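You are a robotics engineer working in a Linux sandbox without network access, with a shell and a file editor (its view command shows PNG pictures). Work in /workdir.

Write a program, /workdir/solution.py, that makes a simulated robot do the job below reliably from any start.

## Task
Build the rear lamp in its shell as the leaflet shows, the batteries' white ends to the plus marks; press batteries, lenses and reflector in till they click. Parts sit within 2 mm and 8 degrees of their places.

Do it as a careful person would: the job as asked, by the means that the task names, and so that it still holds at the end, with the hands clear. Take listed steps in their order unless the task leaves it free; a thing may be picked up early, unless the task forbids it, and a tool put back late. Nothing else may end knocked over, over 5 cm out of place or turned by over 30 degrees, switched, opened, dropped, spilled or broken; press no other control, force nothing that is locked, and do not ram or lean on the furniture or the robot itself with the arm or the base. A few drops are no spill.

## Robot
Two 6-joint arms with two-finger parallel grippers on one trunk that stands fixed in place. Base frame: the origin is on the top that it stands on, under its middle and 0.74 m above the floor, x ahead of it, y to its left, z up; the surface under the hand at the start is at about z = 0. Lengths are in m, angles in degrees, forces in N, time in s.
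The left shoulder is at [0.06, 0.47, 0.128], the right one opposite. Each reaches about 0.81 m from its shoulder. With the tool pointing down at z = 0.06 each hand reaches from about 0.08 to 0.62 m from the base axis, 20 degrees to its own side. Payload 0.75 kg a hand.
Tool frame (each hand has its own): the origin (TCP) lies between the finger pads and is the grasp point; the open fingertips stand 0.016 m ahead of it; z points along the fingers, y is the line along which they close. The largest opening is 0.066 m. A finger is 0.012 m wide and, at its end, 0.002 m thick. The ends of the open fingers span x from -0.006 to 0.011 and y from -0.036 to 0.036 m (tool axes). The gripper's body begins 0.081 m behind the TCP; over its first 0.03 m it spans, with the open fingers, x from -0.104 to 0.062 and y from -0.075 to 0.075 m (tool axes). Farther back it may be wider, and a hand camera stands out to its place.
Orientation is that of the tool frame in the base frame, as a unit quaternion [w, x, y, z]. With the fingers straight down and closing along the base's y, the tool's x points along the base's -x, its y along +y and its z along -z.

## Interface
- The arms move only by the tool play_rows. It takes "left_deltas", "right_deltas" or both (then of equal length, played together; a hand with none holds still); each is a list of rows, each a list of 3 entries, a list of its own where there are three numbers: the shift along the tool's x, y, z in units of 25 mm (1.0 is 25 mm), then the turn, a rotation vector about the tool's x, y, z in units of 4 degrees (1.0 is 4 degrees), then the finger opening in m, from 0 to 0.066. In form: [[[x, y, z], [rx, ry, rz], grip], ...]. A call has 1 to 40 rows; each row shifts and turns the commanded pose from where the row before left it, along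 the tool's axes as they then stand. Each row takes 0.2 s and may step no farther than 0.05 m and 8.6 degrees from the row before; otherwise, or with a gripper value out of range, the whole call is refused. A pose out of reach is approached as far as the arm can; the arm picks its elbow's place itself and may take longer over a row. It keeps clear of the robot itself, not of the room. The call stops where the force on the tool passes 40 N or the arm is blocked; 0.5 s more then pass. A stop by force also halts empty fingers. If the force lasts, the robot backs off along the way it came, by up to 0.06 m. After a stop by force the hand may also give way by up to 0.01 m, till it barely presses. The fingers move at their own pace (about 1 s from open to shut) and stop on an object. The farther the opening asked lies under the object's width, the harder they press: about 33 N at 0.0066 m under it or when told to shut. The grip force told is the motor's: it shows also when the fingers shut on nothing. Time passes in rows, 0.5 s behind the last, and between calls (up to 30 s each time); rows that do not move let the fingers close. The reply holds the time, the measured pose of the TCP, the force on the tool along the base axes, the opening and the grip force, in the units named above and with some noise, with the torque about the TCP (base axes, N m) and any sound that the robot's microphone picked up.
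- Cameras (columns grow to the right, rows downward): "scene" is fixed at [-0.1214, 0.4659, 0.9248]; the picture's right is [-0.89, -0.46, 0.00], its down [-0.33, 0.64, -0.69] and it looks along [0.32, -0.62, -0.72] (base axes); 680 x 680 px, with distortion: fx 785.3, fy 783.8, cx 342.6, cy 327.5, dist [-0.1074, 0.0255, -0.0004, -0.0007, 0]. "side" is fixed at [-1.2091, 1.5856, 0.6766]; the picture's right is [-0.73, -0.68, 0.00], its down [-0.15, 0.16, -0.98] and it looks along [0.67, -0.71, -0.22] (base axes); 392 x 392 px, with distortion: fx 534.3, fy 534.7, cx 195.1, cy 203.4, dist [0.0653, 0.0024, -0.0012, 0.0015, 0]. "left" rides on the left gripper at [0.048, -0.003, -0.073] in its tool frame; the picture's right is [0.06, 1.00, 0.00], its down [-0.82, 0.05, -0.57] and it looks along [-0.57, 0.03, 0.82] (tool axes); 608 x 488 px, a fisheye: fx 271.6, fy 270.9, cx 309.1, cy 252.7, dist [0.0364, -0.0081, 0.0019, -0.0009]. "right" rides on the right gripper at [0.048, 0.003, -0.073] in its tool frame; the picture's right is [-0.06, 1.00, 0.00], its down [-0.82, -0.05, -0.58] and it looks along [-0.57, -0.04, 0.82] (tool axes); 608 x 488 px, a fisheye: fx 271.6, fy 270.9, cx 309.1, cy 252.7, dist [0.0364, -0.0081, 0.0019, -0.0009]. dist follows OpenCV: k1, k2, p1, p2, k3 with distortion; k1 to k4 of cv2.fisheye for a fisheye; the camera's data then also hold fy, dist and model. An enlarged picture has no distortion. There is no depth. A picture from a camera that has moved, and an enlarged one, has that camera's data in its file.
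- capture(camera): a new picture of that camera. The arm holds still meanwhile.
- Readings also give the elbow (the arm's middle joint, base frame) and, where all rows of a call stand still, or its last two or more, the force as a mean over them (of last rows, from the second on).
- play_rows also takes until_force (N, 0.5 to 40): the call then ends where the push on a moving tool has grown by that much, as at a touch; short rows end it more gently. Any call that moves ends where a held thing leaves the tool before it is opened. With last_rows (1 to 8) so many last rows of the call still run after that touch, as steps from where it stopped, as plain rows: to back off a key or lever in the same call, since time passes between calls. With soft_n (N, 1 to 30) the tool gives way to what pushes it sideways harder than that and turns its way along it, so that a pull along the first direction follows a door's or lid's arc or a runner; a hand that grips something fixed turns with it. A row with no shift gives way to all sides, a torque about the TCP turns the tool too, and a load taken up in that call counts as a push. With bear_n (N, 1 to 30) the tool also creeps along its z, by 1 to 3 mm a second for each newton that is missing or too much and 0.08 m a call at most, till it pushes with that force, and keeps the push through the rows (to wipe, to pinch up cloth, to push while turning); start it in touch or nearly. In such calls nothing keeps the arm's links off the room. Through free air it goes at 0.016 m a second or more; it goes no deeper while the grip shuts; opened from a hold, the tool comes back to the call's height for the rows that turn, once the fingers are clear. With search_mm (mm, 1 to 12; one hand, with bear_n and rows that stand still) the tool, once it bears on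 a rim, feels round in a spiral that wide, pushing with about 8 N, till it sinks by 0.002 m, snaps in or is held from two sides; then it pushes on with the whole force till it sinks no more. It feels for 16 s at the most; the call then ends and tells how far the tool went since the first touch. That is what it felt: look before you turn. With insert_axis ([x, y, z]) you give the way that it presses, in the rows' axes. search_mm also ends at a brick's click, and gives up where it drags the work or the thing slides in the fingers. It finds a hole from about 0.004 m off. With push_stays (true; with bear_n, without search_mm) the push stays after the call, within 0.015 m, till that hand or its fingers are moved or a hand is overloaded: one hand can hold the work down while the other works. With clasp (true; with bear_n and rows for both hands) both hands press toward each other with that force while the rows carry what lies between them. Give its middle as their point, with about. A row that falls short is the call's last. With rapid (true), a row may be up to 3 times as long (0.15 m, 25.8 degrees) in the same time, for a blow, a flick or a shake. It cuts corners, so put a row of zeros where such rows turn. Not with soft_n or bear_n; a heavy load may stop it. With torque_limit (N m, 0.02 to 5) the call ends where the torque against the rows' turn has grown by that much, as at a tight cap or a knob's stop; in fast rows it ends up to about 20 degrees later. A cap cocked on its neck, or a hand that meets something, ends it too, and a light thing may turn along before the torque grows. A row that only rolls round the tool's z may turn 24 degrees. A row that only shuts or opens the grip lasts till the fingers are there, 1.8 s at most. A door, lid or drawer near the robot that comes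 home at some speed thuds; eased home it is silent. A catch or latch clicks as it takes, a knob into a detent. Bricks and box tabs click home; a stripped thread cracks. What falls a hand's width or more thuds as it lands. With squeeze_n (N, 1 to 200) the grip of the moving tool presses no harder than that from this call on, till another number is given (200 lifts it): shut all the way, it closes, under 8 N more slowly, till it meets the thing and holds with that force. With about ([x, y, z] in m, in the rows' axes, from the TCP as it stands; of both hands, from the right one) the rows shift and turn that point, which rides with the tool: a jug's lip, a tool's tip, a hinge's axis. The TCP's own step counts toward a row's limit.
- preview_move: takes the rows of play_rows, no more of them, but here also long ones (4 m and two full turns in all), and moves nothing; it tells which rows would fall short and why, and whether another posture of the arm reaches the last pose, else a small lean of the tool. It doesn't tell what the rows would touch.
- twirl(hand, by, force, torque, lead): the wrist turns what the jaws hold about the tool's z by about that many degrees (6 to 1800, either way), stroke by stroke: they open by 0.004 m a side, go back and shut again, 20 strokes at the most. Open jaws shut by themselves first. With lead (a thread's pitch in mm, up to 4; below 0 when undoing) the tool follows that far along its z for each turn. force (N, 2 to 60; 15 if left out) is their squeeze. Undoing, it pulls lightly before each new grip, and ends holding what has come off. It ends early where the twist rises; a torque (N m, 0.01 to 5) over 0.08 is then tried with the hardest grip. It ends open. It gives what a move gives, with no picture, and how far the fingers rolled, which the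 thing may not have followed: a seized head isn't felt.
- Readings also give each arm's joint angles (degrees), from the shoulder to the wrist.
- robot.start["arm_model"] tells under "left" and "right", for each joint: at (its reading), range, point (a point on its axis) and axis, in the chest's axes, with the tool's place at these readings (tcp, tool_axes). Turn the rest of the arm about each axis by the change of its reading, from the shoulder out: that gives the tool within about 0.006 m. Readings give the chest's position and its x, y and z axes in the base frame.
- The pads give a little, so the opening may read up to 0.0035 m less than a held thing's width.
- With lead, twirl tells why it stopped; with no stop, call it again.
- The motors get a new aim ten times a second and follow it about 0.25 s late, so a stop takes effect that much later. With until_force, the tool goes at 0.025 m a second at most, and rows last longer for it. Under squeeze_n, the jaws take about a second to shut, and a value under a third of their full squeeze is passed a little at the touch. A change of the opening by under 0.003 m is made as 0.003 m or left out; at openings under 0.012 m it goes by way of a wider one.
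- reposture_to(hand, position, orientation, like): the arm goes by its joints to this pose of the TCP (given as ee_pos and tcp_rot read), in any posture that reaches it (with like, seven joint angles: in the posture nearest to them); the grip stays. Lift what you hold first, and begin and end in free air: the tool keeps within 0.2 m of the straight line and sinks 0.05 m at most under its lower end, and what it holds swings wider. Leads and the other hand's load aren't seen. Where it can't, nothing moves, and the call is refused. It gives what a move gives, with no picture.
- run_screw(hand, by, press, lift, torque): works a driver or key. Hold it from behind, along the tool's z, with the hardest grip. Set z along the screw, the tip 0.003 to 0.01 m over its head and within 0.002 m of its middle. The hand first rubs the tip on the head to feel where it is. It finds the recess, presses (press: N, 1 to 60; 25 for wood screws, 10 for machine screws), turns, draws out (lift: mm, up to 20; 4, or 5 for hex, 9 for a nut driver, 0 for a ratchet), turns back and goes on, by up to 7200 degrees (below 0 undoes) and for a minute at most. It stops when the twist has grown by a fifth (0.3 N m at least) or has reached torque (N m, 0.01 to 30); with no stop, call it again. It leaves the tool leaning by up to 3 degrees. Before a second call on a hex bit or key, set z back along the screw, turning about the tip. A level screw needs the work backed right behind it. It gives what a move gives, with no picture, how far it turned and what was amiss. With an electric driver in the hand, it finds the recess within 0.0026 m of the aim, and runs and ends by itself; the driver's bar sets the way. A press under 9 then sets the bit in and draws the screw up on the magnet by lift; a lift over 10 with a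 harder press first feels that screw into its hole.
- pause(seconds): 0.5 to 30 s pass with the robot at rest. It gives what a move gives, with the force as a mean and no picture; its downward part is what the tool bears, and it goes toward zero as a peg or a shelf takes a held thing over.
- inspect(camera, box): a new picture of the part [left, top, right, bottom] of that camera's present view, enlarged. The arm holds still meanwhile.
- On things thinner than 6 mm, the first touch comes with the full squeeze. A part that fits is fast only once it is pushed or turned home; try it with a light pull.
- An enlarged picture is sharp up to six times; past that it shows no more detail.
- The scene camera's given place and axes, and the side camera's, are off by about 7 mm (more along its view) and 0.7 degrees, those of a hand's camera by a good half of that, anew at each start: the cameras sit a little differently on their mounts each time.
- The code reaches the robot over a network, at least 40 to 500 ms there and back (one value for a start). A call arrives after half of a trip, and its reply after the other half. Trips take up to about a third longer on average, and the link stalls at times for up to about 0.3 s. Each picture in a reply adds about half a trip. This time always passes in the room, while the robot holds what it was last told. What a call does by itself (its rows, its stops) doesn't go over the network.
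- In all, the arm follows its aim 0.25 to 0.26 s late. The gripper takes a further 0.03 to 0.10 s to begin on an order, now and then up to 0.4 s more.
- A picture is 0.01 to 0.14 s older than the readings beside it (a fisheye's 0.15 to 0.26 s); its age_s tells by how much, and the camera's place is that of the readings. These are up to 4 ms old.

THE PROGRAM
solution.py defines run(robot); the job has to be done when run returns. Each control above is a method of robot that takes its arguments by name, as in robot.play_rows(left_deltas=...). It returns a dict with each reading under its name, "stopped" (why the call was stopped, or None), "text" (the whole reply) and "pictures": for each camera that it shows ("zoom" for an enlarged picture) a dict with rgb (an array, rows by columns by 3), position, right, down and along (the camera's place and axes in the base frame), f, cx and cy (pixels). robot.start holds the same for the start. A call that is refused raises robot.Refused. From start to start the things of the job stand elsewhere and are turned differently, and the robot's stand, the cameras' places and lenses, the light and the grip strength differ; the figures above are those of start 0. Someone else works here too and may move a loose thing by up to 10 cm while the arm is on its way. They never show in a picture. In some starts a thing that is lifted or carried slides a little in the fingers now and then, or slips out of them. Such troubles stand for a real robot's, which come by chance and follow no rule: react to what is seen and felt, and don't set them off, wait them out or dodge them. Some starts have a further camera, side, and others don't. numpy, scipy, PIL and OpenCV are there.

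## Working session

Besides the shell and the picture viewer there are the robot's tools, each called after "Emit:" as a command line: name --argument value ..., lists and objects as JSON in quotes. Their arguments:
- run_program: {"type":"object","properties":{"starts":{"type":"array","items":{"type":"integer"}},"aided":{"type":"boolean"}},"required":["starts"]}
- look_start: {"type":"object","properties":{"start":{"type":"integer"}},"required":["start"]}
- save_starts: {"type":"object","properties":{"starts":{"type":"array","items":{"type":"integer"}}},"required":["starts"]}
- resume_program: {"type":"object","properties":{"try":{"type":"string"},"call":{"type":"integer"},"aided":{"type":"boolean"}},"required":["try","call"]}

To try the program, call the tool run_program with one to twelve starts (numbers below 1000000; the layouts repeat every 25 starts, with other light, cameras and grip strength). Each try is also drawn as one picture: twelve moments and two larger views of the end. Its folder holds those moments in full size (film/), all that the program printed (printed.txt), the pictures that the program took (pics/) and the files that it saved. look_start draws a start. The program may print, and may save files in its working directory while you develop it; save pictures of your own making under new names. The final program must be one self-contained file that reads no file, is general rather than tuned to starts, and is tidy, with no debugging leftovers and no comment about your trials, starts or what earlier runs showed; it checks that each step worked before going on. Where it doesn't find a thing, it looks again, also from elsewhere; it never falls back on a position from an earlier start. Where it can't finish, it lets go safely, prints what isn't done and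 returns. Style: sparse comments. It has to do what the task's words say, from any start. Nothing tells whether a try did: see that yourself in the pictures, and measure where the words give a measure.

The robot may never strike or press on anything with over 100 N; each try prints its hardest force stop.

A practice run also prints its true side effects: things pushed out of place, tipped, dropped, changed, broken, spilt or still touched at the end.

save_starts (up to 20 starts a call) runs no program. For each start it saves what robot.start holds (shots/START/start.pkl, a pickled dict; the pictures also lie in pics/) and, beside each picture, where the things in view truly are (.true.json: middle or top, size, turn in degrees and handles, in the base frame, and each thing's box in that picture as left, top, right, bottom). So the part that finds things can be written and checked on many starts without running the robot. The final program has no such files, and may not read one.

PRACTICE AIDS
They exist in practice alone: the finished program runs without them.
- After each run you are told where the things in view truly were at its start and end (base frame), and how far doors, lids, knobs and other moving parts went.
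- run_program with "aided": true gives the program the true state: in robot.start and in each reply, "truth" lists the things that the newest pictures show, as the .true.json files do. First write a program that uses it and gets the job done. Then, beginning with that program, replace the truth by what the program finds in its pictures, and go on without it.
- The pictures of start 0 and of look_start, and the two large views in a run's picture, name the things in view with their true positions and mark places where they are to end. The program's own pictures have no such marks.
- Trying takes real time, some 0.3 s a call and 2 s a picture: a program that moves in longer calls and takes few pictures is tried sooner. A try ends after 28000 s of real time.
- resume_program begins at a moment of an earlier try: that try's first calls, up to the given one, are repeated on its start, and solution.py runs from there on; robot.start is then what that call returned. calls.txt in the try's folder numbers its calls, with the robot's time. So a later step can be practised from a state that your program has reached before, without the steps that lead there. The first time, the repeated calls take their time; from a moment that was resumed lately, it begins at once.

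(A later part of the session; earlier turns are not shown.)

```bash
cd /workdir && cat src/c_models.py src/g_find.py
```

```text
# ---------------------------------------------------------------- the shell, the fingers and the parts

RIM, FLOOR, POCKET, LED = 10.0, 2.3, 13.75, 22.0


def shell_shape(fixture):
    """The shell, and with that weight the fixture that it has some play in. The origin is on the mat under its middle."""
    s = Shape(2.5)
    for i in (-1, 1):
        s.line((i * 29, -64, RIM), (i * 29, 64, RIM))
        s.line((-25, i * 68, RIM), (25, i * 68, RIM))
        s.line((i * 29, -45, 0), (i * 29, 45, 0))
        s.line((-12, i * 68, 0), (12, i * 68, 0))
        s.rect(i * 1.6, i * 25.9, -55, 55, RIM)
        s.rect(i * 1.6, i * 25.9, -55, 55, FLOOR, 0.3)
        s.rect(-19.8, 19.8, i * 58.2, i * 65, RIM)
        s.block(i * 25.9, i * 29, -66, 66, 0, RIM)
        s.block(-27, 27, i * 65, i * 68, 0, RIM)
        s.block(-29, 29, i * 55, i * 58.2, 0, RIM)
        for j in (-1, 1):
            s.circle((i * 25, j * 64, RIM), 4, 1, heading((i, j)) - 45, 90)
            corners = np.array([(29, 45, 0), (41, 45, 0), (41, 80, 0), (12, 80, 0), (12, 68.5, 0)]) * (i, j, 1)
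            for a, b in zip(corners, corners[1:]):
                s.line(a + 6 * Z, b + 6 * Z, fixture)
                s.line(a, b, fixture / 2)
            for a in corners:
                s.line(a, a + 6 * Z, fixture / 2)
            s.block(i * 29, i * 41, j * 45, j * 80, 0, 6)
            s.block(i * 12, i * 41, j * 68.5, j * 80, 0, 6)
    for y, half in ((-48.7, 1.5), (0, 1.8), (48.7, 1.5)):
        s.box(-POCKET - 4.1, -POCKET + 4.1, y - half, y + half, FLOOR, 14, 1, 0, 0)
    s.block(-1.6, 1.6, -55, 55, 0, RIM)
    s.block(-29, 29, -66, 66, 0, FLOOR)
    for y in (-38, 44):
        s.circle((POCKET, y, 6), 3.3, 0.5)
    return s


def finger_corners(opening, back):
    """Both fingers' cross sections that far behind their tips, in the grip's frame."""
    corners = FINGER_TIP + FINGER_TAPER * back + (0, opening / 2, 0)
    return np.array([corners, corners * (1, -1, 1)])


def finger_edges(opening):
    s = Shape(1.5)
    for k in (-1, 1):
        a, b, back, outer, front = (np.array([(5.15, -0.09, 0), (-5.15, -0.2, -0.47), (-19.4, 3.83, -40),
                                              (5.25, 3.32, -3.54), (12.76, 19.45, -40)]) + (0, opening / 2, 0)) * (1, k, 1)
        for ends in ((a, b), (b, back), (outer, front)):
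            s.line(*ends)
    return s


def finger_solids(opening):
    s = Shape(1)
    for tip, root in zip(finger_corners(opening, 0), finger_corners(opening, 70)):
        s.hull(np.r_[tip, root])
    return s


def board_shape():
    s = Shape(1.5)
    s.box(-49, 49, -8.5, 8.5, 0, 1.6, 1, 0, 0.5)
    s.box(-5.9, 5.9, -5.9, 5.9, 1.6, 8.5, 2, 1, 1)
    s.box(34, 39, -5, 5, 1.6, 2.7, 1.5, 0, 0.3)
    s.box(-47.5, -41.9, -5, 5, 1.6, 3.4, 1.5, 0, 0.5)
    s.cylinder(0, 0, 2.25, 8.5, 11.6)
    for z in (8.5, 11.6):
        s.circle((0, 0, z), 2.25, 0.7)
    for x in (-LED, LED):
        s.cylinder(x, 0, 2.47, 1.6, 6.35)
        s.circle((x, 0, 1.6), 2.47)
        s.domes.append((np.array([x, 0, 6.35]), 2.47))
    for x in (-38, 44):
        s.circle((x, 0, 1.6), 1.86, 1.5)
    return s


def cup_shape():
    s = Shape(0.8)
    s.rods.append((0 * Z, 10 * Z, 7.8, 0.5))
    for z, r, weight in ((10, 7.8, 1), (10, 6.94, 1), (0, 7.8, 0.35), (2.2, 2.75, 1.8), (0, 2.75, 0.3)):
        s.circle((0, 0, z), r, weight)
    wall = np.array([(2.9, 0, 0), (7.8, 0, 0), (7.8, 0, 10), (7.25, 0, 10), (2.9, 0, 2.2)])
    for a in range(0, 360, 30):
        s.hull(np.r_[wall @ turn(Z, a), wall @ turn(Z, a + 31)])
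    return s


def button_shape():
    s = Shape(0.8)
    s.cylinder(0, 0, 5.8, 0, 10.5)
    for z, r in ((0, 2.4), (0, 5.8), (10.5, 5.8), (12, 4.6)):
        s.circle((0, 0, z), r)
    return s


def battery_shape():
    """z points to the white end."""
    s = Shape(1.0)
    s.cylinder(0, 0, 5.15, -22.1, 20.9)
    for z in (-22.1, 11.1, 20.9):
        s.circle((0, 0, z), 5.15, 2)
    return s


def prism(step, levels, ends=1.0):
    """A chamfered box; each level gives half its length and width, its height and its weight."""
    s = Shape(step)
    rings = np.array([[(i * x, j * y, z) for i, j in CORNERS] for x, y, z, _ in levels])
    for ring, level in zip(rings, levels):
        for k in range(4):
            s.line(ring[k - 1], ring[k], level[3] * (1 if k % 2 else ends))
    s.hull(rings.reshape(-1, 3))
    return s, rings


def lens_shape():
    s, _ = prism(2, ((54.6, 11.8, 0, 0.5), (54.3, 11.57, 20.6, 1), (52.9, 10.15, 22, 0.3)), 2)
    s.circle((0, 0, 22), 6.5, 2)
    return s


def reflector_shape():
    return prism(2, ((54.5, 11.75, 0, 0.5), (54.15, 11.45, 20.4, 1), (52.5, 9.85, 22, 0.4)), 2)[0]


def side_lens_shape():
    """The narrower chamfer is the lead-in at the foot."""
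    s, rings = prism(1.2, ((18.73, 2.27, -11, 1), (19.65, 3.2, -9.8, 1), (19.65, 3.2, 9.53, 1), (18.45, 1.98, 11, 1)))
    for a, b in zip(rings[:-1].reshape(-1, 3), rings[1:].reshape(-1, 3)):
        s.line(a, b)
    return s


class Grasp:
    """A way to hold a part of that width there: the fingers close along an aim's y, and their tips go that deep past it.
    The hand may pitch freely, and take any of the spins about the part's z."""

    def __init__(self, width, spins, aims, depth, costs=0):
        self.width, self.spins, self.depth = width, np.array(spins), depth
        holds = np.array([aim @ pose(R=hand_down(0, pitch)) @ pose(depth * Z) for aim in aims for pitch in PITCHES])
        self.holds = np.array([pose(R=turn(Z, spin)) @ holds for spin in spins])
        self.costs = np.repeat(costs + np.zeros(len(aims)), len(PITCHES))


@dataclass(eq=False)
class Kind:
    """A kind of part: its looks, how it lies, how it is held and how it goes in."""
    name: str
    shape: Shape
    size: tuple           # half its length and width, its lowest and highest z
    colour: str           # None for a mirror
    patch: tuple          # half sizes of its coloured patch from above
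    fold: int             # the turn about z after which it is the same
    rests: tuple          # directions that may point up as it lies, the usual one first
    grasps: tuple         # the first is for fitting it, others only for taking it to a better place
    lean: float           # how far the hand may lean when it puts the part in
    entry: float          # how far above its seat it begins to engage
    hover: float = 21     # how far above its seat it is clear of all the other parts
    release: float = 0    # how far above its seat it is let go; below zero the fingers push it home
    press: tuple = None   # for a part that clicks: finger opening and turn to press on its top
    gap: float = 4.5      # how far the fingers can open in the shell

    def __post_init__(self):
        x, y, low, high = self.size
        self.low, self.high = np.array([-x, -y, low]), np.array([x, y, high])
        self.middle, self.round, self.long = (self.low + self.high) / 2, self.fold < 90, x > 40
        self.corners = np.array(list(product(*zip(self.low, self.high))))
        self.level = 0.8 * np.ptp(self.corners @ self.rests[0])

    def bottom(self, T):
        if self.round:
            return carry(T, [self.low[2] * Z, self.high[2] * Z])[:, 2].min() - self.high[0] * norm(T[:2, 2])
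        return carry(T, self.corners)[:, 2].min()


def at(*heights):
    return [pose(height * Z) for height in heights]


def fallen_grasp(roll):
    """A shallow hold from above, of a lens or reflector that lies rolled onto its side or back."""
    aims = [pose(11 * Z, turn(X, -roll)) @ pose((x, 0, 8), turn(Z, spin)) for spin in (0, 180) for x in (0, -20, 20, -40, 40)]
    return Grasp(22 if roll % 180 else 23.6, (0,), aims, 3, (0, 0.7, 0.7, 1.2, 1.2) * 2)


ANY = range(0, 360, 15)
END_ON = [pose(R=turn(X, 90)), pose(R=turn(X, -90))]
OFF_CENTRE = Grasp(23.6, (0, 180), [pose((x, 0, 16)) for x in (-20, 20, -40, 40)], 5, (0.7, 0.7, 1.2, 1.2))

BOARD = Kind('circuit board', board_shape(), (49, 8.5, 0, 9), 'green', (49, 8), 360, (Z,),
             (Grasp(11.8, (0, 90, 180, 270), at(6), 2),), lean=20, entry=7)
CUP = Kind('mirror cup', cup_shape(), (7.8, 7.8, 0, 10), None, (7, 7), 15, (Z, X, -Z),
           (Grasp(15.6, ANY, at(6.8), 3),), lean=50, entry=7.5)
BUTTON = Kind('button', button_shape(), (5.8, 5.8, 0, 12), 'yellow', (5, 5), 15, (Z, X, -Z),
              (Grasp(11.6, ANY, at(7.5), 3),), lean=50, entry=4.5)
BATTERY = Kind('battery', battery_shape(), (5.2, 5.2, -22, 22), 'green', (16, 5), 15, (X,),
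               (Grasp(10.3, ANY, at(0, -5.5, 5.5), 2.5, (0, 1.2, 1.2)), Grasp(10.3, ANY, at(-11, 11), 2.5, 1),
                Grasp(44.3, ANY, END_ON, 2.5, 1.3)), lean=20, entry=8, release=-2, press=(16, 0))
LENS = Kind('lamp lens', lens_shape(), (54.5, 11.8, 0, 22), 'red', (54, 12), 180, (Z, Y, -Z),
            (Grasp(23.6, (0, 180), at(17), 5), OFF_CENTRE), lean=20, entry=8, hover=31, release=-2, press=(50, 0))
REFLECTOR = Kind('reflector', reflector_shape(), (54.5, 11.8, 0, 22), 'red', (54, 12), 180, (Z, Y, -Z),
                 (Grasp(23.6, (0, 180), at(18.5), 3), OFF_CENTRE), lean=20, entry=9, hover=31, release=3, press=(50, 0), gap=2.4)
SIDE = Kind('side lens', side_lens_shape(), (19.6, 3.2, -11, 11), 'orange', (19, 11), 180, (Y, Z, -Z),
            (Grasp(39.3, (90, 270), at(4.3), 2.5), Grasp(22, (0, 180), END_ON, 2.5, 0.7)),
            lean=50, entry=8.5, hover=31, release=1.5, press=(14, 90))
KINDS = LENS, REFLECTOR, BOARD, SIDE, BATTERY, BUTTON, CUP
SHELL, FIXTURE = shell_shape(0), shell_shape(1)
# The blocks on the mat, from the fixture's middle: x, y, half length, half width and height.
BLOCKS = ([(-19.5, y, 15, 2, 6) for y in (119, 131, 169, 181)] + [(-107.5, y, 12, 3, 8) for y in (101, 156.3)]
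          + [(x, y, 10, 2.5, 8) for x in (-68, -112) for y in (-129.5, -159.5)]
          + [(26.5 * x, 62.5 * y, 14.5, 17.5, 6) for x, y in CORNERS])

BOARD_SEAT = pose((POCKET, 0, 7.6), turn(Z, 90))
ON_BOARD = [(CUP, pose((-LED, 0, 1.6))), (CUP, pose((LED, 0, 1.6))), (BUTTON, pose((0, 0, 8.5)))]


@dataclass(eq=False)
class Step:
    kind: Kind
    seat: np.ndarray      # in the shell's frame
    placed: bool = False  # a part has been left there
    sure: bool = False    # and has been seen or heard to sit right
    tries: int = 10


def leaflet():
    return [Step(BOARD, BOARD_SEAT), *(Step(kind, BOARD_SEAT @ seat) for kind, seat in ON_BOARD),
            *(Step(BATTERY, pose((-POCKET, side * 24.5, 11.5), turn(X, 90))) for side in (-1, 1)),
            Step(LENS, pose((POCKET, 0, 2.7), turn(Z, 90))), Step(REFLECTOR, pose((-POCKET, 0, 2.7), turn(Z, 90))),
            *(Step(SIDE, pose((0, side * 61.6, 13.6))) for side in (-1, 1))]


# ---------------------------------------------------------------- finding things in a picture

class Sheet:
    """A view as it would look from straight above, true at one height, with a pixel for each mm."""

    def __init__(self, view, height, white=np.ones(3), half=180):
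        eye = view.camera[:3, 3]
        along = view.camera[:3, :3] @ unit(np.r_[np.array(view.rgb.shape[1::-1]) / 2 - view.centre, view.f])
        corner = (eye + along * (height - eye[2]) / min(along[2], -0.3))[:2] - half
        self.height, self.view = height, view
        self.points = np.dstack(np.mgrid[:2 * half, :2 * half, :1][..., 0]) + np.r_[corner, height]
        self.uv = view.pixels(carry(inv(view.camera), self.points)).astype(np.float32)
        self.seen = view.inside(self.uv, 1)
        shrink = max(view.f / norm(eye - self.points[half, half]) * 0.35, 0.5)
        smooth = cv2.GaussianBlur(view.rgb, (0, 0), shrink)
        self.rgb = cv2.remap(smooth, self.uv, None, cv2.INTER_LINEAR, borderMode=cv2.BORDER_REPLICATE) / white
        self.level = np.log(self.rgb + 10).astype(np.float32)

    def blank(self, corners):
        """Leaves out what a body with these corners covers."""
        mask = np.zeros(self.view.rgb.shape[:2], np.uint8)
        uv = self.view.pixels(carry(inv(self.view.camera), corners))
        cv2.fillConvexPoly(mask, cv2.convexHull(np.clip(uv, -5000, 5000).astype(np.int32)), 1)
        self.seen &= cv2.remap(mask, self.uv, None, cv2.INTER_NEAREST) == 0

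    def match(self, layers, size, yaws):
        """The best response to a turned stencil, and its turn. layers: pairs of a map and its weights over u, v."""
        x, y = np.mgrid[-size:size + 1, -size:size + 1]
        responses = []
        for yaw in np.radians(yaws):
            u, v = x * np.cos(yaw) + y * np.sin(yaw), y * np.cos(yaw) - x * np.sin(yaw)
            responses.append(sum(cv2.filter2D((layer * self.seen).astype(np.float32), -1, weights(u, v).astype(np.float32),
                                              borderType=cv2.BORDER_CONSTANT) for layer, weights in layers))
        return np.max(responses, 0), np.array(yaws)[np.argmax(responses, 0)]

    def peaks(self, response, yaw, least, spacing, count):
        """The strength, place and turn of the best responses."""
        found = np.argwhere((response == ndimage.maximum_filter(response, 2 * spacing + 1)) & (response > least) & self.seen)
        found = sorted(map(tuple, found), key=lambda at: -response[at])[:count]
        return [(response[at], self.points[at], yaw[at]) for at in found]


def mean_over(mask):
    return mask / mask.sum()


def spot_shell(view):
    """Where a dark box stands between four blue corners, or None."""
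    sheet = Sheet(view, 10)
    r, g, b = np.moveaxis(sheet.level, 2, 0)
    blue, dark = ramp(b - r, 0.2, 0.4), ramp(np.percentile(g[sheet.seen], 80) - g, 0.5, 0.9) * ramp(r - b, 0.4, 0.25)

    def corners(u, v):
        return mean_over((abs(u) < 41) & (abs(v) < 80) & (abs(u) > 12) & (abs(v) > 45) & ((abs(u) > 29) | (abs(v) > 68)))

    def box(u, v):
        return mean_over((abs(u) < 27) & (abs(v) < 66))

    layers = [(blue, lambda u, v: corners(u, v) - box(u, v)), (dark, lambda u, v: box(u, v) / 2)]
    for _, place, yaw in sheet.peaks(*sheet.match(layers, 92, range(-90, 90, 4)), 0.7, 30, 1):
        note('spot', _, place, yaw)  #D
        return pose(place * (1, 1, 0.4), turn(Z, yaw))


def facing(view, shell):
    """Turns the shell's pose so that the pocket with the contacts and the lettering is at -x."""
    floor = np.array([(x, y, 4) for x in np.arange(-18, -9.0) for y in np.arange(-52, 53.0)])
    contrast = []
    for side in (1, -1):
        uv = view.pixels(carry(inv(view.camera) @ shell, floor * (side, 1, 1))).astype(np.float32)
        contrast.append(cv2.remap(view.rgb, uv[None], None, cv2.INTER_LINEAR).std())
    note('facing', np.array(contrast))  #D
    return shell if contrast[0] > contrast[1] else shell @ pose(R=turn(Z, 180))


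def mat_white(view, shell):
    """The colour that the white mat has in this camera."""
    sheet = Sheet(view, shell[2, 3])
    near = sheet.rgb[sheet.seen & (norm(sheet.points - shell[:3, 3], axis=2) < 125)]
    white = np.median(near[near.sum(1) > np.median(near.sum(1))], 0)
    return white / white.mean()


def colour_map(level, colour):
    r, g, b = np.moveaxis(level, -1, 0)
    if colour == 'green':
        return ramp(g - r, 0.1, 0.35) * ramp(g - b, 0, 0.12)
    if colour == 'red':
        return ramp(r - g, 0.25, 0.6) * ramp(g - b - 0.6 * (r - g), 0.15, -0.1)
    if colour == 'yellow':
        return ramp(g - b, 0.5, 0.85) * ramp(r - g, 0.4, 0.28)
    return ramp(r - g, 0.22, 0.33) * ramp(g - b, 0.2, 0.4) * ramp(r - g, 0.9, 0.7)


def slopes(sheet):
    """Edge strength from 0 to 1, with twice the edge's direction as its phase."""
    gx, gy = (cv2.Sobel(sheet.level.mean(2), cv2.CV_32F, *d, scale=1 / 8) for d in ((1, 0), (0, 1)))
    return (gy + 1j * gx) ** 2 / (gx ** 2 + gy ** 2 + 0.03 ** 2)


def rings(sheet):
    """How much each point looks like the middle of a cup's rim or of the lens's hole."""
    def ring(u, v):
        return mean_over(abs(np.hypot(u, v) - 7.4) < 1.5) * np.exp(2j * np.arctan2(v, u))

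    slope = slopes(sheet)
    return sheet.match([(slope.real, lambda u, v: ring(u, v).real), (slope.imag, lambda u, v: ring(u, v).imag)], 10, [0])[0]


def patch_stencil(long, wide):
    def stencil(u, v):
        out = np.maximum(abs(u) - long, abs(v) - wide)
        return mean_over(out < 0) - mean_over((out > 3) & (out < 8))
    return stencil


def spots(sheet, kind, thorough):
    """The strength, place and turn of what may be a part of this kind."""
    long, wide = kind.patch
    if kind.colour:
        response, yaw = sheet.match([(colour_map(sheet.level, kind.colour), patch_stencil(long, wide))], long + 9,
                                    range(0, 180, 6 if long > wide else 180))
        return sheet.peaks(response, yaw, 0.3, wide + 4, 4)
    response, yaw = sheet.match([(abs(slopes(sheet)), patch_stencil(long, wide))], long + 9, [0])
    return sheet.peaks(np.maximum(rings(sheet), response * thorough), yaw, 0.25, 8, 6)


def fitness(sheet, kind, place):
    """The lens has a hole and the reflector has none; a cup stands on bare ground, unlike a wheel's hub."""
    distance = np.where(sheet.seen, norm((sheet.points - place)[..., :2], axis=2), np.inf)
    if kind.colour == 'red':
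        hole = ramp(rings(sheet)[distance < 10].max(initial=0), 0.35, 0.6)
        return max(hole if kind is LENS else 1 - hole, 0.2)
    near, far = (sheet.level[abs(distance - r) < 3].mean(1) for r in (14.5, 30))
    if kind is CUP and len(near) and len(far):
        return max(ramp(np.median(near) - np.median(far), -0.3, -0.14), 0.2)
    return 1.0


def resting(kind, up, place, yaw):
    """A part that lies over that place with this direction up and its length turned by yaw."""
    T = pose(R=turn(Z, yaw) @ (turn(X, 180) if up[2] == -1 else swing(up, Z)))
    T = shifted(T, place - carry(T, kind.middle))
    return shifted(T, Z * (place[2] - kind.bottom(T)))


def lying_doubt(kind, T, shift, tilt, yaw):
    """The doubt about a part that lies on the table; it tilts about its top, which is best seen."""
    top = kind.middle + T[2, :3] * (kind.high - kind.low) / 2
    doubts = doubt((shift, shift, min(shift, 3), tilt, tilt, yaw), pose(top, T[:3, :3].T))
    doubts[5] *= not kind.round
    return doubts


def oddness(kind, T):
    """What it takes to believe that a part lies otherwise than usual."""
    up = T[2, 2]
    return 0.0 if abs(up - kind.rests[0][2]) < 0.5 else 0.14 if up < -0.5 and kind.round else 0.07


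def slide(kind, view, found, doubts, covers):
    """Tries the fit of a red part farther along its length, since glare can pass for its ends."""
    T, least = found[0], found[1] + 0.05
    for x in range(-28, 29, 4) if kind.colour == 'red' else ():
        other = fit(kind.shape, view, T @ pose(x * X), doubts, covers, 1000)
        if other[1] > least:
            note('  SLID', x, other[1], found[1])  #D
            found, least = other, other[1]
    return found


def recognise(view, kind, place, yaw, ground, covers, thorough):
    """The different ways that a part may lie at a spot, the best first."""
    eye, found = view.camera[:3, 3], []
    for k, up in enumerate(kind.rests if thorough else kind.rests[:1]):
        rolled = kind.round and k == 1
        for more in range(0, 360, 30) if rolled else (0,) if kind.fold <= 180 and up[2] else (0, 180):
            T = resting(kind, up, np.r_[place[:2], ground], yaw + more)
            middle = carry(T, kind.middle)
            patch = eye + (place - eye) * (middle[2] - eye[2]) / (place[2] - eye[2])
            T = shifted(T, patch - middle + 5.5 * T[:3, 2] * (kind is BATTERY))
            for shift, tilt in ((4, 5), (0.7, 3)) if kind.long else ((2.5, 6), (0.4, 9), (0.3, 2)):
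                doubts = lying_doubt(kind, T, shift, tilt, 4 * shift if rolled else 1 + shift)
                T, score = fit(kind.shape, view, T, doubts, covers, int(800 * (1 + shift)))
            T, score = slide(kind, view, (T, score), lying_doubt(kind, T, 1.5, 2, 2), covers)
            found.append(Part(kind, T, score - oddness(kind, T)))
    ways = []
    for part in by_merit(found):
        if all(angle(part.T[:3, 2], way.T[:3, 2]) > 40 or kind is BOARD for way in ways):
            ways.append(part)
    return ways


def polish(kind, view, T, covers):
    """Fits a lying part again from many guesses near T, since it may lean on something."""
    best = fit(kind.shape, view, T, lying_doubt(kind, T, 1.5, 2, 2), covers, 3000)
    T, least = best[0], best[1] + 0.03
    spread = lying_doubt(kind, T, 4, 4, 0) if kind.long else lying_doubt(kind, T, 0.3, 12, 0)
    for d in np.random.default_rng(0).normal(size=(16, 6)):
        guess = T @ twist(spread @ d)
        found = fit(kind.shape, view, guess, lying_doubt(kind, guess, 2 if kind.long else 0.6, 4, 1), covers, 1000)
        if found[1] > least:
            best, least = found, found[1]
    return slide(kind, view, best, lying_doubt(kind, T, 1.5, 2, 2), covers)


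def by_merit(parts):
    return sorted(parts, key=lambda part: -part.merit)


def sift(found):
    """The likeliest few of each kind, each once. What lies within a larger part is likely a piece of that."""
    kept = []
    for kind in KINDS:
        larger, same = [p for p in kept if p.merit > 0.4 and not kind.long], []
        for part in (p for p in found if p.kind is kind):
            part.merit *= 0.3 if any(p.distance(part.middle) < 2 for p in larger) else 1
        for part in by_merit(p for p in found if p.kind is kind and p.merit > 0.08):
            if len(same) < 6 and all(p.distance(part.middle) > 2 for p in same):
                same.append(part)
        kept += same
    return kept


def free_spots(view, shell, white, room):
    """Bare places on the mat with that much room all round, the roomiest first."""
    sheet = Sheet(view, shell[2, 3], white)
    r, g, b = np.moveaxis(sheet.level, 2, 0)
    bare = sheet.seen & (abs(slopes(sheet)) < 0.5) & (abs(r - b) < 0.2) & (g > np.percentile(g[sheet.seen], 90) - 0.7)
    gap = ndimage.distance_transform_edt(bare)
    return [place for _, place, _ in sheet.peaks(gap, gap, room, 25, 1)]
```

```bash
cd /workdir && cat src/e_arm.py src/f_plan.py; cat mk.sh final.sh
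```

```text
# ---------------------------------------------------------------- moving

class Trouble(Exception):
    """A step did not work."""


class Unreachable(Trouble):
    """The arm cannot get there."""


class Lost(Trouble):
    """A part is nowhere to be seen."""


class Fast(Trouble):
    """A part holds fast in the shell."""


def rows_along(tools, opening):
    steps = [untwist(inv(a) @ b) for a, b in zip(tools, tools[1:])]
    return [[(d[:3] / 25).tolist(), (d[3:] / 4).tolist(), opening / 1000] for d in steps]


class Arm:
    """The right arm. Poses are those of the grip, the point between the fingertips."""

    def __init__(self, robot):
        self.robot, self.chain = robot, Chain(robot.start, 'right')
        self.clicked = False
        self.read(robot.start)
        self.aim, self.opening = self.q - SAG, 66.0
        self.lens = robot.start['pictures']['right']
        self.body = Body(self.chain, inv(self.tool) @ camera_pose(self.lens))

    def read(self, reply):
        w, x, y, z = reply['right_tcp_rot']
        self.tool = pose(1000 * np.array(reply['right_ee_pos']), Rotation.from_quat([x, y, z, w]).as_matrix())
        q = np.array(reply['right_joint angles'])[self.chain.used]
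        T = self.chain.forward(q)
        J = self.chain.jacobian(q, T[:3, 3])
        self.q = q + np.linalg.solve(J.T @ J + 2 * np.eye(6), J.T @ apart(self.tool, T))
        self.width, self.stopped = 1000 * reply['right_width'], reply.get('stopped')
        self.force = np.array(reply['right_wrist_force'])
        if 'out of reach' in reply.get('text', ''):
            self.stopped = self.stopped or 'a row fell short'
        self.reply = reply  #D
        odd = [l for l in reply.get('text', '').split('\n') if not l.startswith(('time_s', 'left_', 'right_', 'right joints', 'chest', 'stops so far'))]  #D
        if any(odd) or self.stopped: note('   REPLY', odd, self.stopped)  #D

    @property
    def grip(self):
        return self.body.grip(self.q)

    def call(self, control, **arguments):
        """Any reply may bring a sound: a snap is a part's click, a pop is a part that comes out again."""
        try:
            reply = control(**arguments)
        except self.robot.Refused as refusal:
            raise Trouble(f'the robot refused: {refusal}') from refusal
        for sound in re.findall(r'\b(?:snap|pop)\b', f"{reply.get('heard')} {reply.get('text')}"):
            self.clicked = sound == 'snap'
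        if reply.get('heard') and 'time_s' not in reply: note('   HEARD', reply['heard'], repr(reply['text']))  #D
        return reply

    def play(self, aims, idle=5.0):
        """Commands these postures, one a row. Up to the idle force, the joints are within their play of the aim."""
        before, aims = self.q, np.r_[[self.aim], aims]
        rows = rows_along(self.chain.forward(np.r_[aims, [aims[-1]] * 2]), self.opening)
        for first in range(0, len(rows), 40):
            self.read(self.call(self.robot.play_rows, right_deltas=rows[first:first + 40]))
            self.aim = self.q - SAG if self.stopped else aims[:first + 41][-1]
            if self.stopped:
                raise Trouble(f'the arm stopped: {self.stopped}')
        KIN.append(np.r_[self.q, self.aim, self.force, self.reply['right_ft_torque'], idle > 5])  #D
        if abs(self.force).max() < idle:
            way, slack = np.sign(aims[-1] - aims[-2]), self.aim + SAG - self.q
            slack += 0.5 * (way * PLAY - slack) * (way * (self.q - before) > 0.1)
            self.aim = self.q - SAG + np.clip(slack, -PLAY - 0.2, PLAY + 0.2)

    def follow(self, postures, stride=25.0):
        """Moves through these postures in rows of at most that stride."""
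        path = np.r_[[self.q], postures]
        aims = [self.aim]
        for a, b in zip(path, path[1:]):
            slack = np.clip(aims[-1] + SAG - a + 6 * (b - a), -PLAY, PLAY)
            aims += [a - SAG + slack, b - SAG + slack]
        aims = np.array(aims)
        tools = self.chain.forward(aims)
        steps = apart(tools[1:], tools[:-1])
        rows = np.maximum(norm(steps[:, :3], axis=1) / stride, norm(steps[:, 3:], axis=1) / min(6.5, stride))
        marks = np.r_[0, np.cumsum(rows + 1e-6)]
        at = np.linspace(0, marks[-1], int(np.ceil(marks[-1])) + 1)[1:]
        self.play(np.array([np.interp(at, marks, joint) for joint in aims.T]).T, 5 + stride)

    def line(self, G, q=None):
        """The postures along the straight way to G."""
        q = self.q if q is None else q
        start = self.body.grip(q)
        d = apart(G, start)
        count = int(max(norm(d[:3]) / 6, norm(d[3:]) / 5)) + 1
        postures = []
        for share in np.arange(1, count + 1) / count:
            q, reached = self.body.solve(pose(start[:3, 3] + share * d[:3], turn(d[3:], share) @ start[:3, :3]), q)
            if not reached:
                raise Unreachable('out of reach')
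            postures.append(q)
        return postures

    def nudge(self, G, stride=2.0):
        """One short move toward G, which first takes up the joints' play."""
        step, slack = self.line(G)[-1] - self.q, self.aim + SAG - self.q
        way = np.sign(step) * (abs(step) > FINE)
        taut = self.aim + way * np.maximum(0.9 * PLAY - way * slack, 0)
        count = int(np.clip(norm(apart(G, self.grip)[:3]) / stride + 1, 1, 38))
        self.play(taut + np.outer(np.arange(count + 1) / count, 0.85 * abs(way) * step))

    def settle(self, G, within=0.6, rounds=6):
        """Brings the grip to G; height counts for less than the other directions."""
        for _ in range(rounds):
            miss = apart(G, self.grip)
            if norm(miss * (1, 1, 0.5, 0.6, 0.6, 0.8)) < within:
                return
            self.nudge(G)

    def bear(self, force):
        """Pushes straight down with about that force: each joint is aimed past where it stands by its share of the load."""
        load = -force * np.degrees(self.chain.jacobian(self.q, self.tool[:3, 3])[2]) / 1000
        lead = load / STIFFNESS + PLAY * np.clip(load, -1, 1)
        self.play(np.linspace(self.aim, self.q - SAG + lead, 4)[1:], 0)

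    def relax(self):
        """Takes the load off the joints."""
        self.play(np.linspace(self.aim, self.q - SAG, 4)[1:], 0)

    def open(self, opening):
        self.opening = float(np.clip(opening, 0, 66))
        self.play([self.aim], 0)

    def look(self, points):
        """An enlarged picture of the hand camera that holds these points."""
        camera = self.body.camera(self.q)
        seen = carry(inv(camera), points)
        seen = np.clip(seen[:, :2] / np.maximum(seen[:, 2:], 1), -1.3, 1.3)
        want = (seen.min(0) + seen.max(0)) / 2 + np.array([[-0.5], [0.5]]) * max(np.ptp(seen, axis=0).max(), 0.38)
        box = np.arctan(want)
        for _ in range(30):
            corners = np.array([(x, y) for x in box[:, 0] for y in box[:, 1]])
            r = norm(corners, axis=1, keepdims=True) + 1e-9
            corners *= np.tan(np.minimum(r, 1.3)) / r
            box += 0.4 * (np.arctan(want) - np.arctan([corners.min(0), corners.max(0)]))
        box = np.clip(box * self.lens['f'] + (self.lens['cx'], self.lens['cy']), 0, self.lens['rgb'].shape[1::-1])
        reply = self.call(self.robot.inspect, camera='right', box=np.rint(box).astype(int).ravel().tolist())
        TRUTH.update(now=reply.get('truth'), keys=list(reply))  #D
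        return View(reply['pictures']['zoom'], camera)

    def preview(self, postures):
        """The numbers of those postures, from 1, that the robot would fall short of."""
        rows = rows_along(self.chain.forward(np.r_[[self.aim], postures - SAG]), self.opening)
        text = self.call(self.robot.preview_move, right_deltas=rows)['text']
        note('  preview', postures[-1], text[:100])  #D
        return {int(row) for listed in re.findall(r'fall short: row ([\d, ]+)', text) for row in re.findall(r'\d+', listed)}

    def fingers(self):
        """The fingers, as something that hides edges."""
        return finger_solids(self.width), self.grip, 1.0


def park_left(robot):
    """Takes the left hand out of the work space."""
    w, x, y, z = robot.start['left_tcp_rot']
    R, here = Rotation.from_quat([x, y, z, w]).as_matrix(), 1000 * np.array(robot.start['left_ee_pos'])
    if here[1] < 350:
        there = np.array([min(here[0], 320), 420, max(here[2], 230)])
        tools = [pose(p, R) for p in np.linspace(here, there, int(norm(there - here) / 25) + 2)]
        robot.play_rows(left_deltas=rows_along(tools, 66))


# ---------------------------------------------------------------- choosing postures and ways

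class Box:
    """Something in the way, which the fingers keep room from."""

    def __init__(self, T, low, high, room):
        self.T, self.low, self.high, self.room = T, np.array(low), np.array(high), room

    @property
    def middle(self):
        return carry(self.T, (self.low + self.high) / 2)

    def distance(self, points):
        out = abs(carry(inv(self.T), points) - (self.low + self.high) / 2) - (self.high - self.low) / 2
        return norm(np.maximum(out, 0), axis=-1) + np.minimum(out.max(-1), 0)


class Part(Box):
    """A part, or what may be one: merit tells how well the pictures bear it out."""

    def __init__(self, kind, T, merit=1.0, room=5):
        super().__init__(T, kind.low, kind.high, room)
        self.kind, self.merit = kind, merit


@dataclass
class Move:
    cost: float = np.inf
    grasp: Grasp = None
    hold: np.ndarray = None  # the grip in the part's frame
    end: np.ndarray = None   # where the part goes


def trunk_gap(G):
    """How far the hand is from the trunk, a foot with a post that leans backward."""
    x, y, z = np.moveaxis(carry(G, OUTLINE), -1, 0)
    return (np.hypot(x + 0.58 * np.maximum(z - 100, 0), y) - np.interp(z, (45, 70, 110), (58, 46, 32))).min(-1)


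def downhill(G):
    """The level shift toward its lower finger by which a leaning hand pushes a part over."""
    return -25 * np.sign(G[2, 1]) * unit(G[:3, 1] * (1, 1, 0))


class Planner:
    """Keeps the hand clear of the table, the parts, the robot's own posts and the leaflets behind the mat."""

    def __init__(self, arm, steps):
        self.arm, self.body, self.steps = arm, arm.body, steps
        self.fixed, self.loose, self.strayed = [], [], pose()

    @property
    def shell(self):
        return self.body.fixture @ self.strayed

    @property
    def fitted(self):
        return [Part(step.kind, self.shell @ step.seat, room=2) for step in self.steps if step.placed]

    @property
    def likely(self):
        return [part for part in self.loose if part.merit > 0.3]

    def in_shell(self, part):
        return (abs(carry(inv(self.shell), part.middle)[:2]) < (30, 69)).all()

    def clearance(self, G):
        points = carry(G, BULK)
        gaps = [points[..., 2] - 5, norm(points[..., :2] - self.arm.chain.points[0, :2], axis=-1) - 75]
        if self.body.fixture is not None:
            x, y, z = np.moveaxis(carry(inv(self.body.fixture), points), -1, 0)
            gaps[0] = z
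            gaps += [np.maximum(z - 30, np.maximum(abs(x) - 30, abs(y) - 70)), 0.9 * (self.back - 30 - points[..., 0]) + 0.45 * z]
        return np.minimum(np.min(gaps + [part.distance(points) for part in self.likely], axis=(0, -1)), trunk_gap(G))

    @property
    def back(self):
        """Where the leaflets stand."""
        return self.body.fixture[0, 3] + 190

    def costs(self, G):
        """The postures for a stack of grip poses, and how awkward each is."""
        q, room = self.body.reach(G)
        gap = self.clearance(G)
        elbow = q[..., 2] - np.clip(q[..., 2], STRETCHED, FOLDED)
        cost = np.maximum(1 - room / 15, 0) + 2 * np.maximum(1 - gap / 30, 0) ** 2 + (elbow / 15) ** 2
        return q, np.where((room > 2) & (gap > 6), cost, np.inf)

    def outward(self, G):
        """Away from the arm's own base or the trunk: of length one close to them, and nil farther off."""
        base, trunk = (G[:3, 3] - self.arm.chain.points[0]) * (1, 1, 0), G[:3, 3] * (1, 1, 0)
        return unit(base) * ramp(norm(base), 220, 150) + unit(trunk) * ramp(norm(trunk), 170, 110)

    def above(self, G, height):
        return shifted(G, max(height, 0) * Z + 0.8 * max(height - 12, 0) * self.outward(G))

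    def rise(self, q, height):
        """The postures from q up to that height. A stretched arm gets there by its shoulder."""
        G = self.body.grip(q)
        if q[2] > STRETCHED:
            with suppress(Unreachable):
                return self.arm.line(self.above(G, height - G[2, 3]), q)
        return [q - (0, max(height - G[2, 3], 0) / 9, 0, 0, 0, 0)]

    def allows(self, G):
        """Asks the robot whether it can come down to G, with room to spare from its own body."""
        near = shifted(G, -8 * self.outward(G))
        down = self.body.reach(np.array([self.above(near, height) for height in (60, 28, 12, 0)]))[0]
        over = np.linspace(self.arm.q, down[0], 5)[1:-1]
        return max(self.arm.preview(np.r_[over, down]), default=0) <= len(over)

    def way(self, postures):
        """Through these postures by the joints, at an even height."""
        path = np.concatenate([np.linspace(a, b, int(abs(b - a).max() / 4) + 2)[1:] for a, b in zip(postures, postures[1:])])
        G = self.body.grip(path)
        ends = self.body.grip(np.array([postures[0], postures[-1]]))[:, 2, 3]
        G[:, 2, 3] = np.maximum(G[:, 2, 3], np.linspace(*ends, len(path) + 1)[1:])
        lifted, reached = self.body.solve(G, path)
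        return list(np.where(reached[:, None], lifted, path)), self.clearance(G).min()

    def go(self, G):
        """Up, over and down to G."""
        arm = self.arm
        q, room = self.body.reach(G)
        if room < 0 or self.clearance(G) < 0:
            raise Unreachable('out of reach')
        now = arm.grip
        if norm(apart(G, now)[[0, 1, 3, 4, 5]]) < 12 and abs(q - arm.q).max() < 60:
            arm.follow(arm.line(G), 10)
            return
        up, down = self.rise(arm.q, TRAVEL), [q] + self.rise(q, TRAVEL)
        over, gap = self.way([up[-1], down[-1]])
        if gap < min(20, self.clearance(np.array([now, G])).min() - 2):
            hub = self.body.reach(pose(np.r_[MIDDLE, 115], hand_down(0)))[0]
            over = self.way([up[-1], np.r_[hub[:5], up[-1][5]], np.r_[hub[:5], q[5]], down[-1]])[0]
        arm.follow(up + over + down[-2::-1])

    def gaze(self, point, distance, pitch=0, yaw=None):
        """Goes where the camera sees the point from about that far, clear of the fingers."""
        options = np.array(list(product(range(-180, 180, 15), pitch + np.array([0, 15, -15, 30, -30, -45]), (1, 1.25, 1.6))))
        G = np.array([pose(point, hand_down(y, p)) @ pose(-CAMERA - far * distance * turn(Y, -8) @ Z) for y, p, far in options])
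        q, cost = self.costs(G)
        yaws, pitches, far = options.T
        cost += abs(pitches - pitch) / 15 + 10 * (far - 1) + np.where((G[:, 2, 3] < 38) | (q[:, 2] > FOLDED), np.inf, 0)
        cost += abs(q - self.arm.q).max(1) / 200 if yaw is None else abs(wrap(yaws - yaw)) / 30
        if not np.isfinite(cost.min()):
            raise Unreachable('nowhere to look from')
        self.go(G[cost.argmin()])

    def hold_costs(self, part, grasp, lean, taking):
        """The holds of a part where it lies (taking) or where it is to go, and how awkward each is."""
        G = part.T @ grasp.holds
        tips = carry(G, FINGER_TIP[:2])[..., 2].min(-1) - abs(G[..., 2, 1]) * grasp.width / 2
        G[..., 2, 3] += np.maximum(part.kind.bottom(part.T) + 0.7 - tips, 0) * taking
        tilt = np.degrees(np.arccos(np.clip(-G[..., 2, 2], -1, 1)))
        camera_low = -np.degrees(np.arcsin(G[..., 2, 0].clip(-1, 1)))
        able = (tilt < lean + 1) & (abs(G[..., 2, 1]) < 0.42) & (taking | (camera_low < 21))
        cost = np.where(able, (tilt / 30) ** 2 + 8 * abs(G[..., 2, 1]) + grasp.costs, np.inf)
        if able.any():
            cost[able] += self.costs(G[able])[1] + self.costs(shifted(G[able], 35 * Z))[1] / 2
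        if able.any() and (taking or lean > 20):
            cost[able] += self.crowding(part, grasp, G[able])
        return G, cost

    def crowding(self, part, grasp, G):
        """How much the things around a part are in the fingers' way."""
        corners = np.concatenate([finger_corners(grasp.width + gap, back)
                                  for gap, back in ((1, 0), (6, 0), (6, 7), (6, 14), (6, 22))])
        fingers = carry(G, np.r_[corners, (corners + np.roll(corners, 1, 1)) / 2].reshape(-1, 3))
        others = self.fixed + self.likely + [p for p in self.fitted if p.kind is not BOARD]
        if not self.in_shell(part):
            others.append(Box(self.shell, (-29, -68, 0), (29, 68, RIM), 3))
        elif part.kind is CUP and self.steps[0].placed:
            others.append(Box(self.shell @ BOARD_SEAT, (-5.9, -5.9, 0), (5.9, 5.9, 11.6), 6))
        return sum(6 * np.clip(1 - other.distance(fingers).min(-1) / other.room, 0, 2) ** 2
                   for other in others if other is not part and other.distance(part.middle) < 40 + part.high.max())

    def best_move(self, part, goal, grasp, lean, ask=True):
        """The hold that best suits both taking a part and putting it at the goal."""
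        G, take = self.hold_costs(part, grasp, 52, True)
        put = self.hold_costs(Part(part.kind, goal), grasp, lean, False)[1]
        turns = grasp.spins[None] - grasp.spins[:, None]
        cost = np.where((turns % part.kind.fold == 0)[..., None], take[:, None] + put[None], np.inf)
        if part.kind is BOARD:
            cost[1::2] += 0.5
        for _ in range(80):
            a, b, k = np.unravel_index(cost.argmin(), cost.shape)
            if not ask or np.isinf(cost.min()) or self.allows(G[a, k]):
                return Move(cost.min(), grasp, inv(part.T) @ G[a, k], goal @ pose(R=turn(Z, turns[a, b])))
            cost[a, :, k] = np.inf
        return Move()

    def best_stage(self, part, goal, spots):
        """The move that lays a part down so that it can be taken for its goal, and the cost of the move after it."""
        kind, stages, best, least = part.kind, [], (Move(), np.inf), np.inf
        for spot, up in product(spots, kind.rests[:2 if kind.round else 1]):
            for yaw in range(0, 360, 360 if kind.round and up[2] else 20):
                T = resting(kind, up, spot, yaw)
                stages.append((self.best_move(Part(kind, T), goal, kind.grasps[0], kind.lean, False).cost, T))
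        for grasp, (after, T) in product(kind.grasps, sorted(stages, key=lambda stage: stage[0])):
            if after + 2 * grasp.costs.min() < least and after + self.best_move(part, T, grasp, 50, False).cost < least:
                move = self.best_move(part, T, grasp, 50)
                if after + move.cost < least:
                    best, least = (move, after), after + move.cost - 0.1
        return best

    def best_edge(self, part, hold, roll, spots):
        """Where to set a fallen part on its edge, with room for the hand to lean over and draw off; else where to lay it."""
        rolls, places, yaws = zip(*product((roll - 50 * np.sign(roll), roll), spots, range(0, 360, 15)))
        Ts = np.array([resting(part.kind, (Z @ turn(X, r)).round(9), p, yaw) for r, p, yaw in zip(rolls, places, yaws)])
        flanks = np.concatenate([np.linspace((0, 18 * side, 0), (0, 75 * side, -97), 9) for side in (-1, 1)])
        swept, cost = np.r_[part.kind.corners, carry(hold, flanks)], 10.0 * np.equal(rolls, roll)
        others = [p for p in self.fixed + self.likely + [Box(self.shell, (-29, -68, 0), (29, 68, 25), 3)] if p is not part]
        for T in Ts, np.array([shifted(T, downhill(T @ hold)) for T in Ts]):
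            gap = np.min([other.distance(carry(T, swept)) for other in others], axis=(0, 2))
            cost += self.costs(T @ hold)[1] + 3 * np.maximum(1 - gap / 10, 0) ** 2
        for k in np.argsort(cost)[:12]:
            if np.isfinite(cost[k]) and self.allows(Ts[k] @ hold):
                note('  edge', cost[k], Ts[k][:3, 3], heading(Ts[k][:3, 0]))  #D
                return Ts[k]
        raise Unreachable(f'there is no room to turn the {part.kind.name} over')
#!/bin/bash
# dev build
cd /workdir; cat src/a_geom.py dbg0.py src/[b-z]*.py dbg1.py "$@" > solution.py; python3 -c "import solution"
#!/bin/bash
cd /workdir; cat src/*.py | grep -v '  #D$' > solution.py
python3 -c "import solution" && grep -n "note(\|TRUTH\|KIN\b\|\.reply\|finish(\|#D" solution.py
python3 - <<'P'
import ast,re,collections
s=open('solution.py').read(); t=ast.parse(s)
words=collections.Counter(re.findall(r'[A-Za-z_]\w*',s))
names={n.name for n in ast.walk(t) if isinstance(n,(ast.FunctionDef,ast.ClassDef))}|{n.id for n in ast.walk(t) if isinstance(n,ast.Name)}|{n.attr for n in ast.walk(t) if isinstance(n,ast.Attribute) and isinstance(n.ctx,ast.Store)}|{a.asname or a.name for n in ast.walk(t) if isinstance(n,(ast.Import,ast.ImportFrom)) for a in n.names}
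import builtins
print('once:',[n for n in names if words[n]==1 and not hasattr(builtins,n)])
for f in ast.walk(t):
    if isinstance(f,ast.FunctionDef):
        st={n.id for n in ast.walk(f) if isinstance(n,ast.Name) and isinstance(n.ctx,ast.Store)}|{a.arg for a in f.args.args}
        ld={n.id for n in ast.walk(f) if isinstance(n,ast.Name) and isinstance(n.ctx,ast.Load)}
        if st-ld-{'_','self'}: print('unused',f.name,st-ld-{'_','self'})
print('lines',s.count('\n'),'longest',max(map(len,s.split('\n'))),'over130',sum(len(l)>130 for l in s.split('\n')))
P
```

```bash
cd /workdir && for s in 1 2; do echo == $s; grep -E "DATA|WAYS|edge|width|TROUBLE|END" runs/052_start$s/log.txt; done; find runs -name 'data_*.pkl' | sort
```

```text
== 1
 20 DATA lamp lens 0 0 0 0.62 (4, [0.19, -0.161, 0.015])
 21 DATA lamp lens 0 90 0 0.64 (4, [0.19, -0.161, 0.015])
 22 DATA lamp lens 0 -90 0 0.65 (4, [0.19, -0.161, 0.015])
 23 DATA lamp lens 0 45 0 0.65 (4, [0.19, -0.161, 0.015])
 24 DATA lamp lens 0 -120 0 0.64 (4, [0.19, -0.161, 0.015])
 24   edge 0.24 [400.58 -67.16  14.13] -165.00
 25   width 22.90 33.10 [-1.31 -1.99 -1.46 -0.39  0.12  0.13]
 28 WAYS -49.75 [(180, 85, 0.7), (90, 170, 0.66), (90, 4, 0.63), (0, 89, 0.54)]
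 29 DATA lamp lens 1 0 90 0.65 (90, [0.405, -0.08, 0.016])
 30 DATA lamp lens 1 90 90 0.56 (90, [0.405, -0.08, 0.016])
 31 DATA lamp lens 1 -90 90 0.81 (90, [0.405, -0.08, 0.016])
 32 DATA lamp lens 1 45 90 0.55 (90, [0.405, -0.08, 0.016])
 33 DATA lamp lens 1 -120 90 0.78 (90, [0.405, -0.08, 0.016])
 33   edge 0.14 [ 247.53 -197.14   29.53] -120.00
 34   width 20.70 32.90 [ 0.79  0.46  1.11  0.03 -0.28 -0.07]
 37 WAYS 140.24 [(90, 96, 0.78), (-180, 3, 0.76), (90, 85, 0.73), (0, 178, 0.68)]
 38 DATA lamp lens 2 0 -180 0.89 []
 39 DATA lamp lens 2 90 -180 0.85 []
 40 DATA lamp lens 2 -90 180 0.85 []
 41 DATA lamp lens 2 45 180 0.85 []
 42 DATA lamp lens 2 -120 -180 0.81 []
 42   edge 0.25 [395.83 -72.12  28.27] -120.00
 43   width 22.90 33.20 [-0.16  0.31  0.98 -0.09 -0.   -0.16]
 46 WAYS -129.83 [(180, 90, 0.82), (90, 179, 0.75), (0, 89, 0.63), (90, 2, 0.39)]
 47 DATA lamp lens 3 0 90 0.87 (180, [0.412, -0.072, 0.015])
 48 DATA lamp lens 3 90 90 0.51 (180, [0.412, -0.072, 0.015])
 49 DATA lamp lens 3 -90 90 0.76 (180, [0.412, -0.072, 0.015])
 50 DATA lamp lens 3 45 90 0.57 (180, [0.412, -0.072, 0.015])
 51 DATA lamp lens 3 -120 90 0.87 (180, [0.412, -0.072, 0.015])
 51   edge 0.00 [409.22 -87.95  17.95] 180.00
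 52   width 0.70 33.50 [-0.77  0.49  0.74  0.2  -0.15 -0.  ]
 52 END 491.80
== 2
 20 DATA lamp lens 0 0 0 0.67 (0, [0.128, -0.045, 0.011])
 21 DATA lamp lens 0 90 0 0.68 (0, [0.128, -0.045, 0.011])
 22 DATA lamp lens 0 -90 0 0.61 (0, [0.128, -0.045, 0.011])
 23 DATA lamp lens 0 45 0 0.65 (0, [0.128, -0.045, 0.011])
 24 DATA lamp lens 0 -120 0 0.65 (0, [0.128, -0.045, 0.011])
 24   edge 0.20 [ 244.81 -250.87   12.68] 60.00
 25   width 23.00 33.30 [ 0.64  0.33  1.11  0.23 -0.16 -0.01]
 28 WAYS -50.10 [(180, 91, 0.79), (90, 5, 0.67), (0, 97, 0.67), (90, 172, 0.6)]
 29 DATA lamp lens 1 0 90 0.69 (90, [0.232, -0.237, 0.016])
 30 DATA lamp lens 1 90 90 0.54 (90, [0.232, -0.237, 0.016])
 31 DATA lamp lens 1 -90 90 0.88 (90, [0.232, -0.237, 0.016])
 32 DATA lamp lens 1 45 90 0.58 (90, [0.232, -0.237, 0.016])
 33 DATA lamp lens 1 -120 90 0.76 (90, [0.232, -0.237, 0.016])
 33   edge 0.15 [ 229.72 -246.64   28.97] 180.00
 34   width 20.80 32.60 [-0.1   0.17  0.32  0.07  0.13 -0.12]
 37 WAYS 140.04 [(-180, 2, 0.76), (90, 97, 0.75), (90, 93, 0.68), (0, 177, 0.62)]
 38 DATA lamp lens 2 0 -180 0.88 (180, [0.232, -0.23, 0.015])
 39 DATA lamp lens 2 90 -180 0.82 (180, [0.232, -0.23, 0.015])
 40 DATA lamp lens 2 -90 180 0.85 (180, [0.232, -0.23, 0.015])
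 41 DATA lamp lens 2 45 -180 0.83 (180, [0.232, -0.23, 0.015])
 42 DATA lamp lens 2 -120 -180 0.78 (180, [0.232, -0.23, 0.015])
 42   edge 0.52 [ 227.27 -230.13   22.83] -120.00
 43   width 22.70 33.10 [ 0.78  0.58  0.4   0.24 -0.1  -0.03]
 46 WAYS -129.74 [(-180, 96, 0.64), (90, 1, 0.63), (90, 177, 0.62), (0, 89, 0.57)]
 47 DATA lamp lens 3 0 90 0.64 (90, [0.225, -0.223, 0.016])
 48 DATA lamp lens 3 90 90 0.59 (90, [0.225, -0.223, 0.016])
 49 DATA lamp lens 3 -90 90 0.89 (90, [0.225, -0.223, 0.016])
 50 DATA lamp lens 3 45 90 0.64 (90, [0.225, -0.223, 0.016])
 51 DATA lamp lens 3 -120 90 0.77 (90, [0.225, -0.223, 0.016])
 51   edge 0.61 [ 220.92 -219.76    6.38] 15.00
 52   width 20.80 32.50 [-0.09  0.62  0.64  0.14 -0.04 -0.02]
 55 WAYS 39.83 [(-180, 179, 0.74), (0, 1, 0.71), (90, 94, 0.55), (90, 95, 0.5)]
 56 DATA lamp lens 4 0 0 0.73 (0, [0.224, -0.214, 0.015])
 57 DATA lamp lens 4 90 0 0.68 (0, [0.224, -0.214, 0.015])
 58 DATA lamp lens 4 -90 0 0.71 (0, [0.224, -0.214, 0.015])
 59 DATA lamp lens 4 45 0 0.74 (0, [0.224, -0.214, 0.015])
 60 DATA lamp lens 4 -120 0 0.70 (0, [0.224, -0.214, 0.015])
 62 DATA reflector 0 0 0 0.76 (0, [0.413, -0.091, 0.015])
 63 DATA reflector 0 90 0 0.72 (0, [0.413, -0.091, 0.015])
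 64 DATA reflector 0 -90 0 0.72 (0, [0.413, -0.091, 0.015])
 65 DATA reflector 0 45 0 0.73 (0, [0.413, -0.091, 0.015])
 66 DATA reflector 0 -120 0 0.72 (0, [0.413, -0.091, 0.015])
 66   edge 0.40 [420.39 -96.72  11.96] 90.00
 67   width 23.00 33.30 [0.44 0.76 0.84 0.43 0.03 0.06]
 70 WAYS -50.37 [(90, 2, 0.85), (-180, 88, 0.8), (0, 91, 0.73), (90, 179, 0.65)]
 71 DATA reflector 1 0 90 0.81 (90, [0.405, -0.09, 0.016])
 72 DATA reflector 1 90 90 0.59 (90, [0.405, -0.09, 0.016])
 73 DATA reflector 1 -90 90 0.76 (90, [0.405, -0.09, 0.016])
 74 DATA reflector 1 45 90 0.63 (90, [0.405, -0.09, 0.016])
 75 DATA reflector 1 -120 90 0.76 (90, [0.405, -0.09, 0.016])
 75   edge 1.90 [411.87 -94.87  22.89] -75.00
 76 END 698.20
runs/051_start1/data_lamp0.pkl
runs/051_start1/data_lamp1.pkl
runs/051_start2/data_lamp0.pkl
runs/051_start2/data_lamp1.pkl
runs/052_start1/data_lamp0.pkl
runs/052_start1/data_lamp1.pkl
runs/052_start1/data_lamp2.pkl
runs/052_start1/data_lamp3.pkl
runs/052_start2/data_lamp0.pkl
runs/052_start2/data_lamp1.pkl
runs/052_start2/data_lamp2.pkl
runs/052_start2/data_lamp3.pkl
runs/052_start2/data_lamp4.pkl
runs/052_start2/data_refl0.pkl
runs/052_start2/data_refl1.pkl
```

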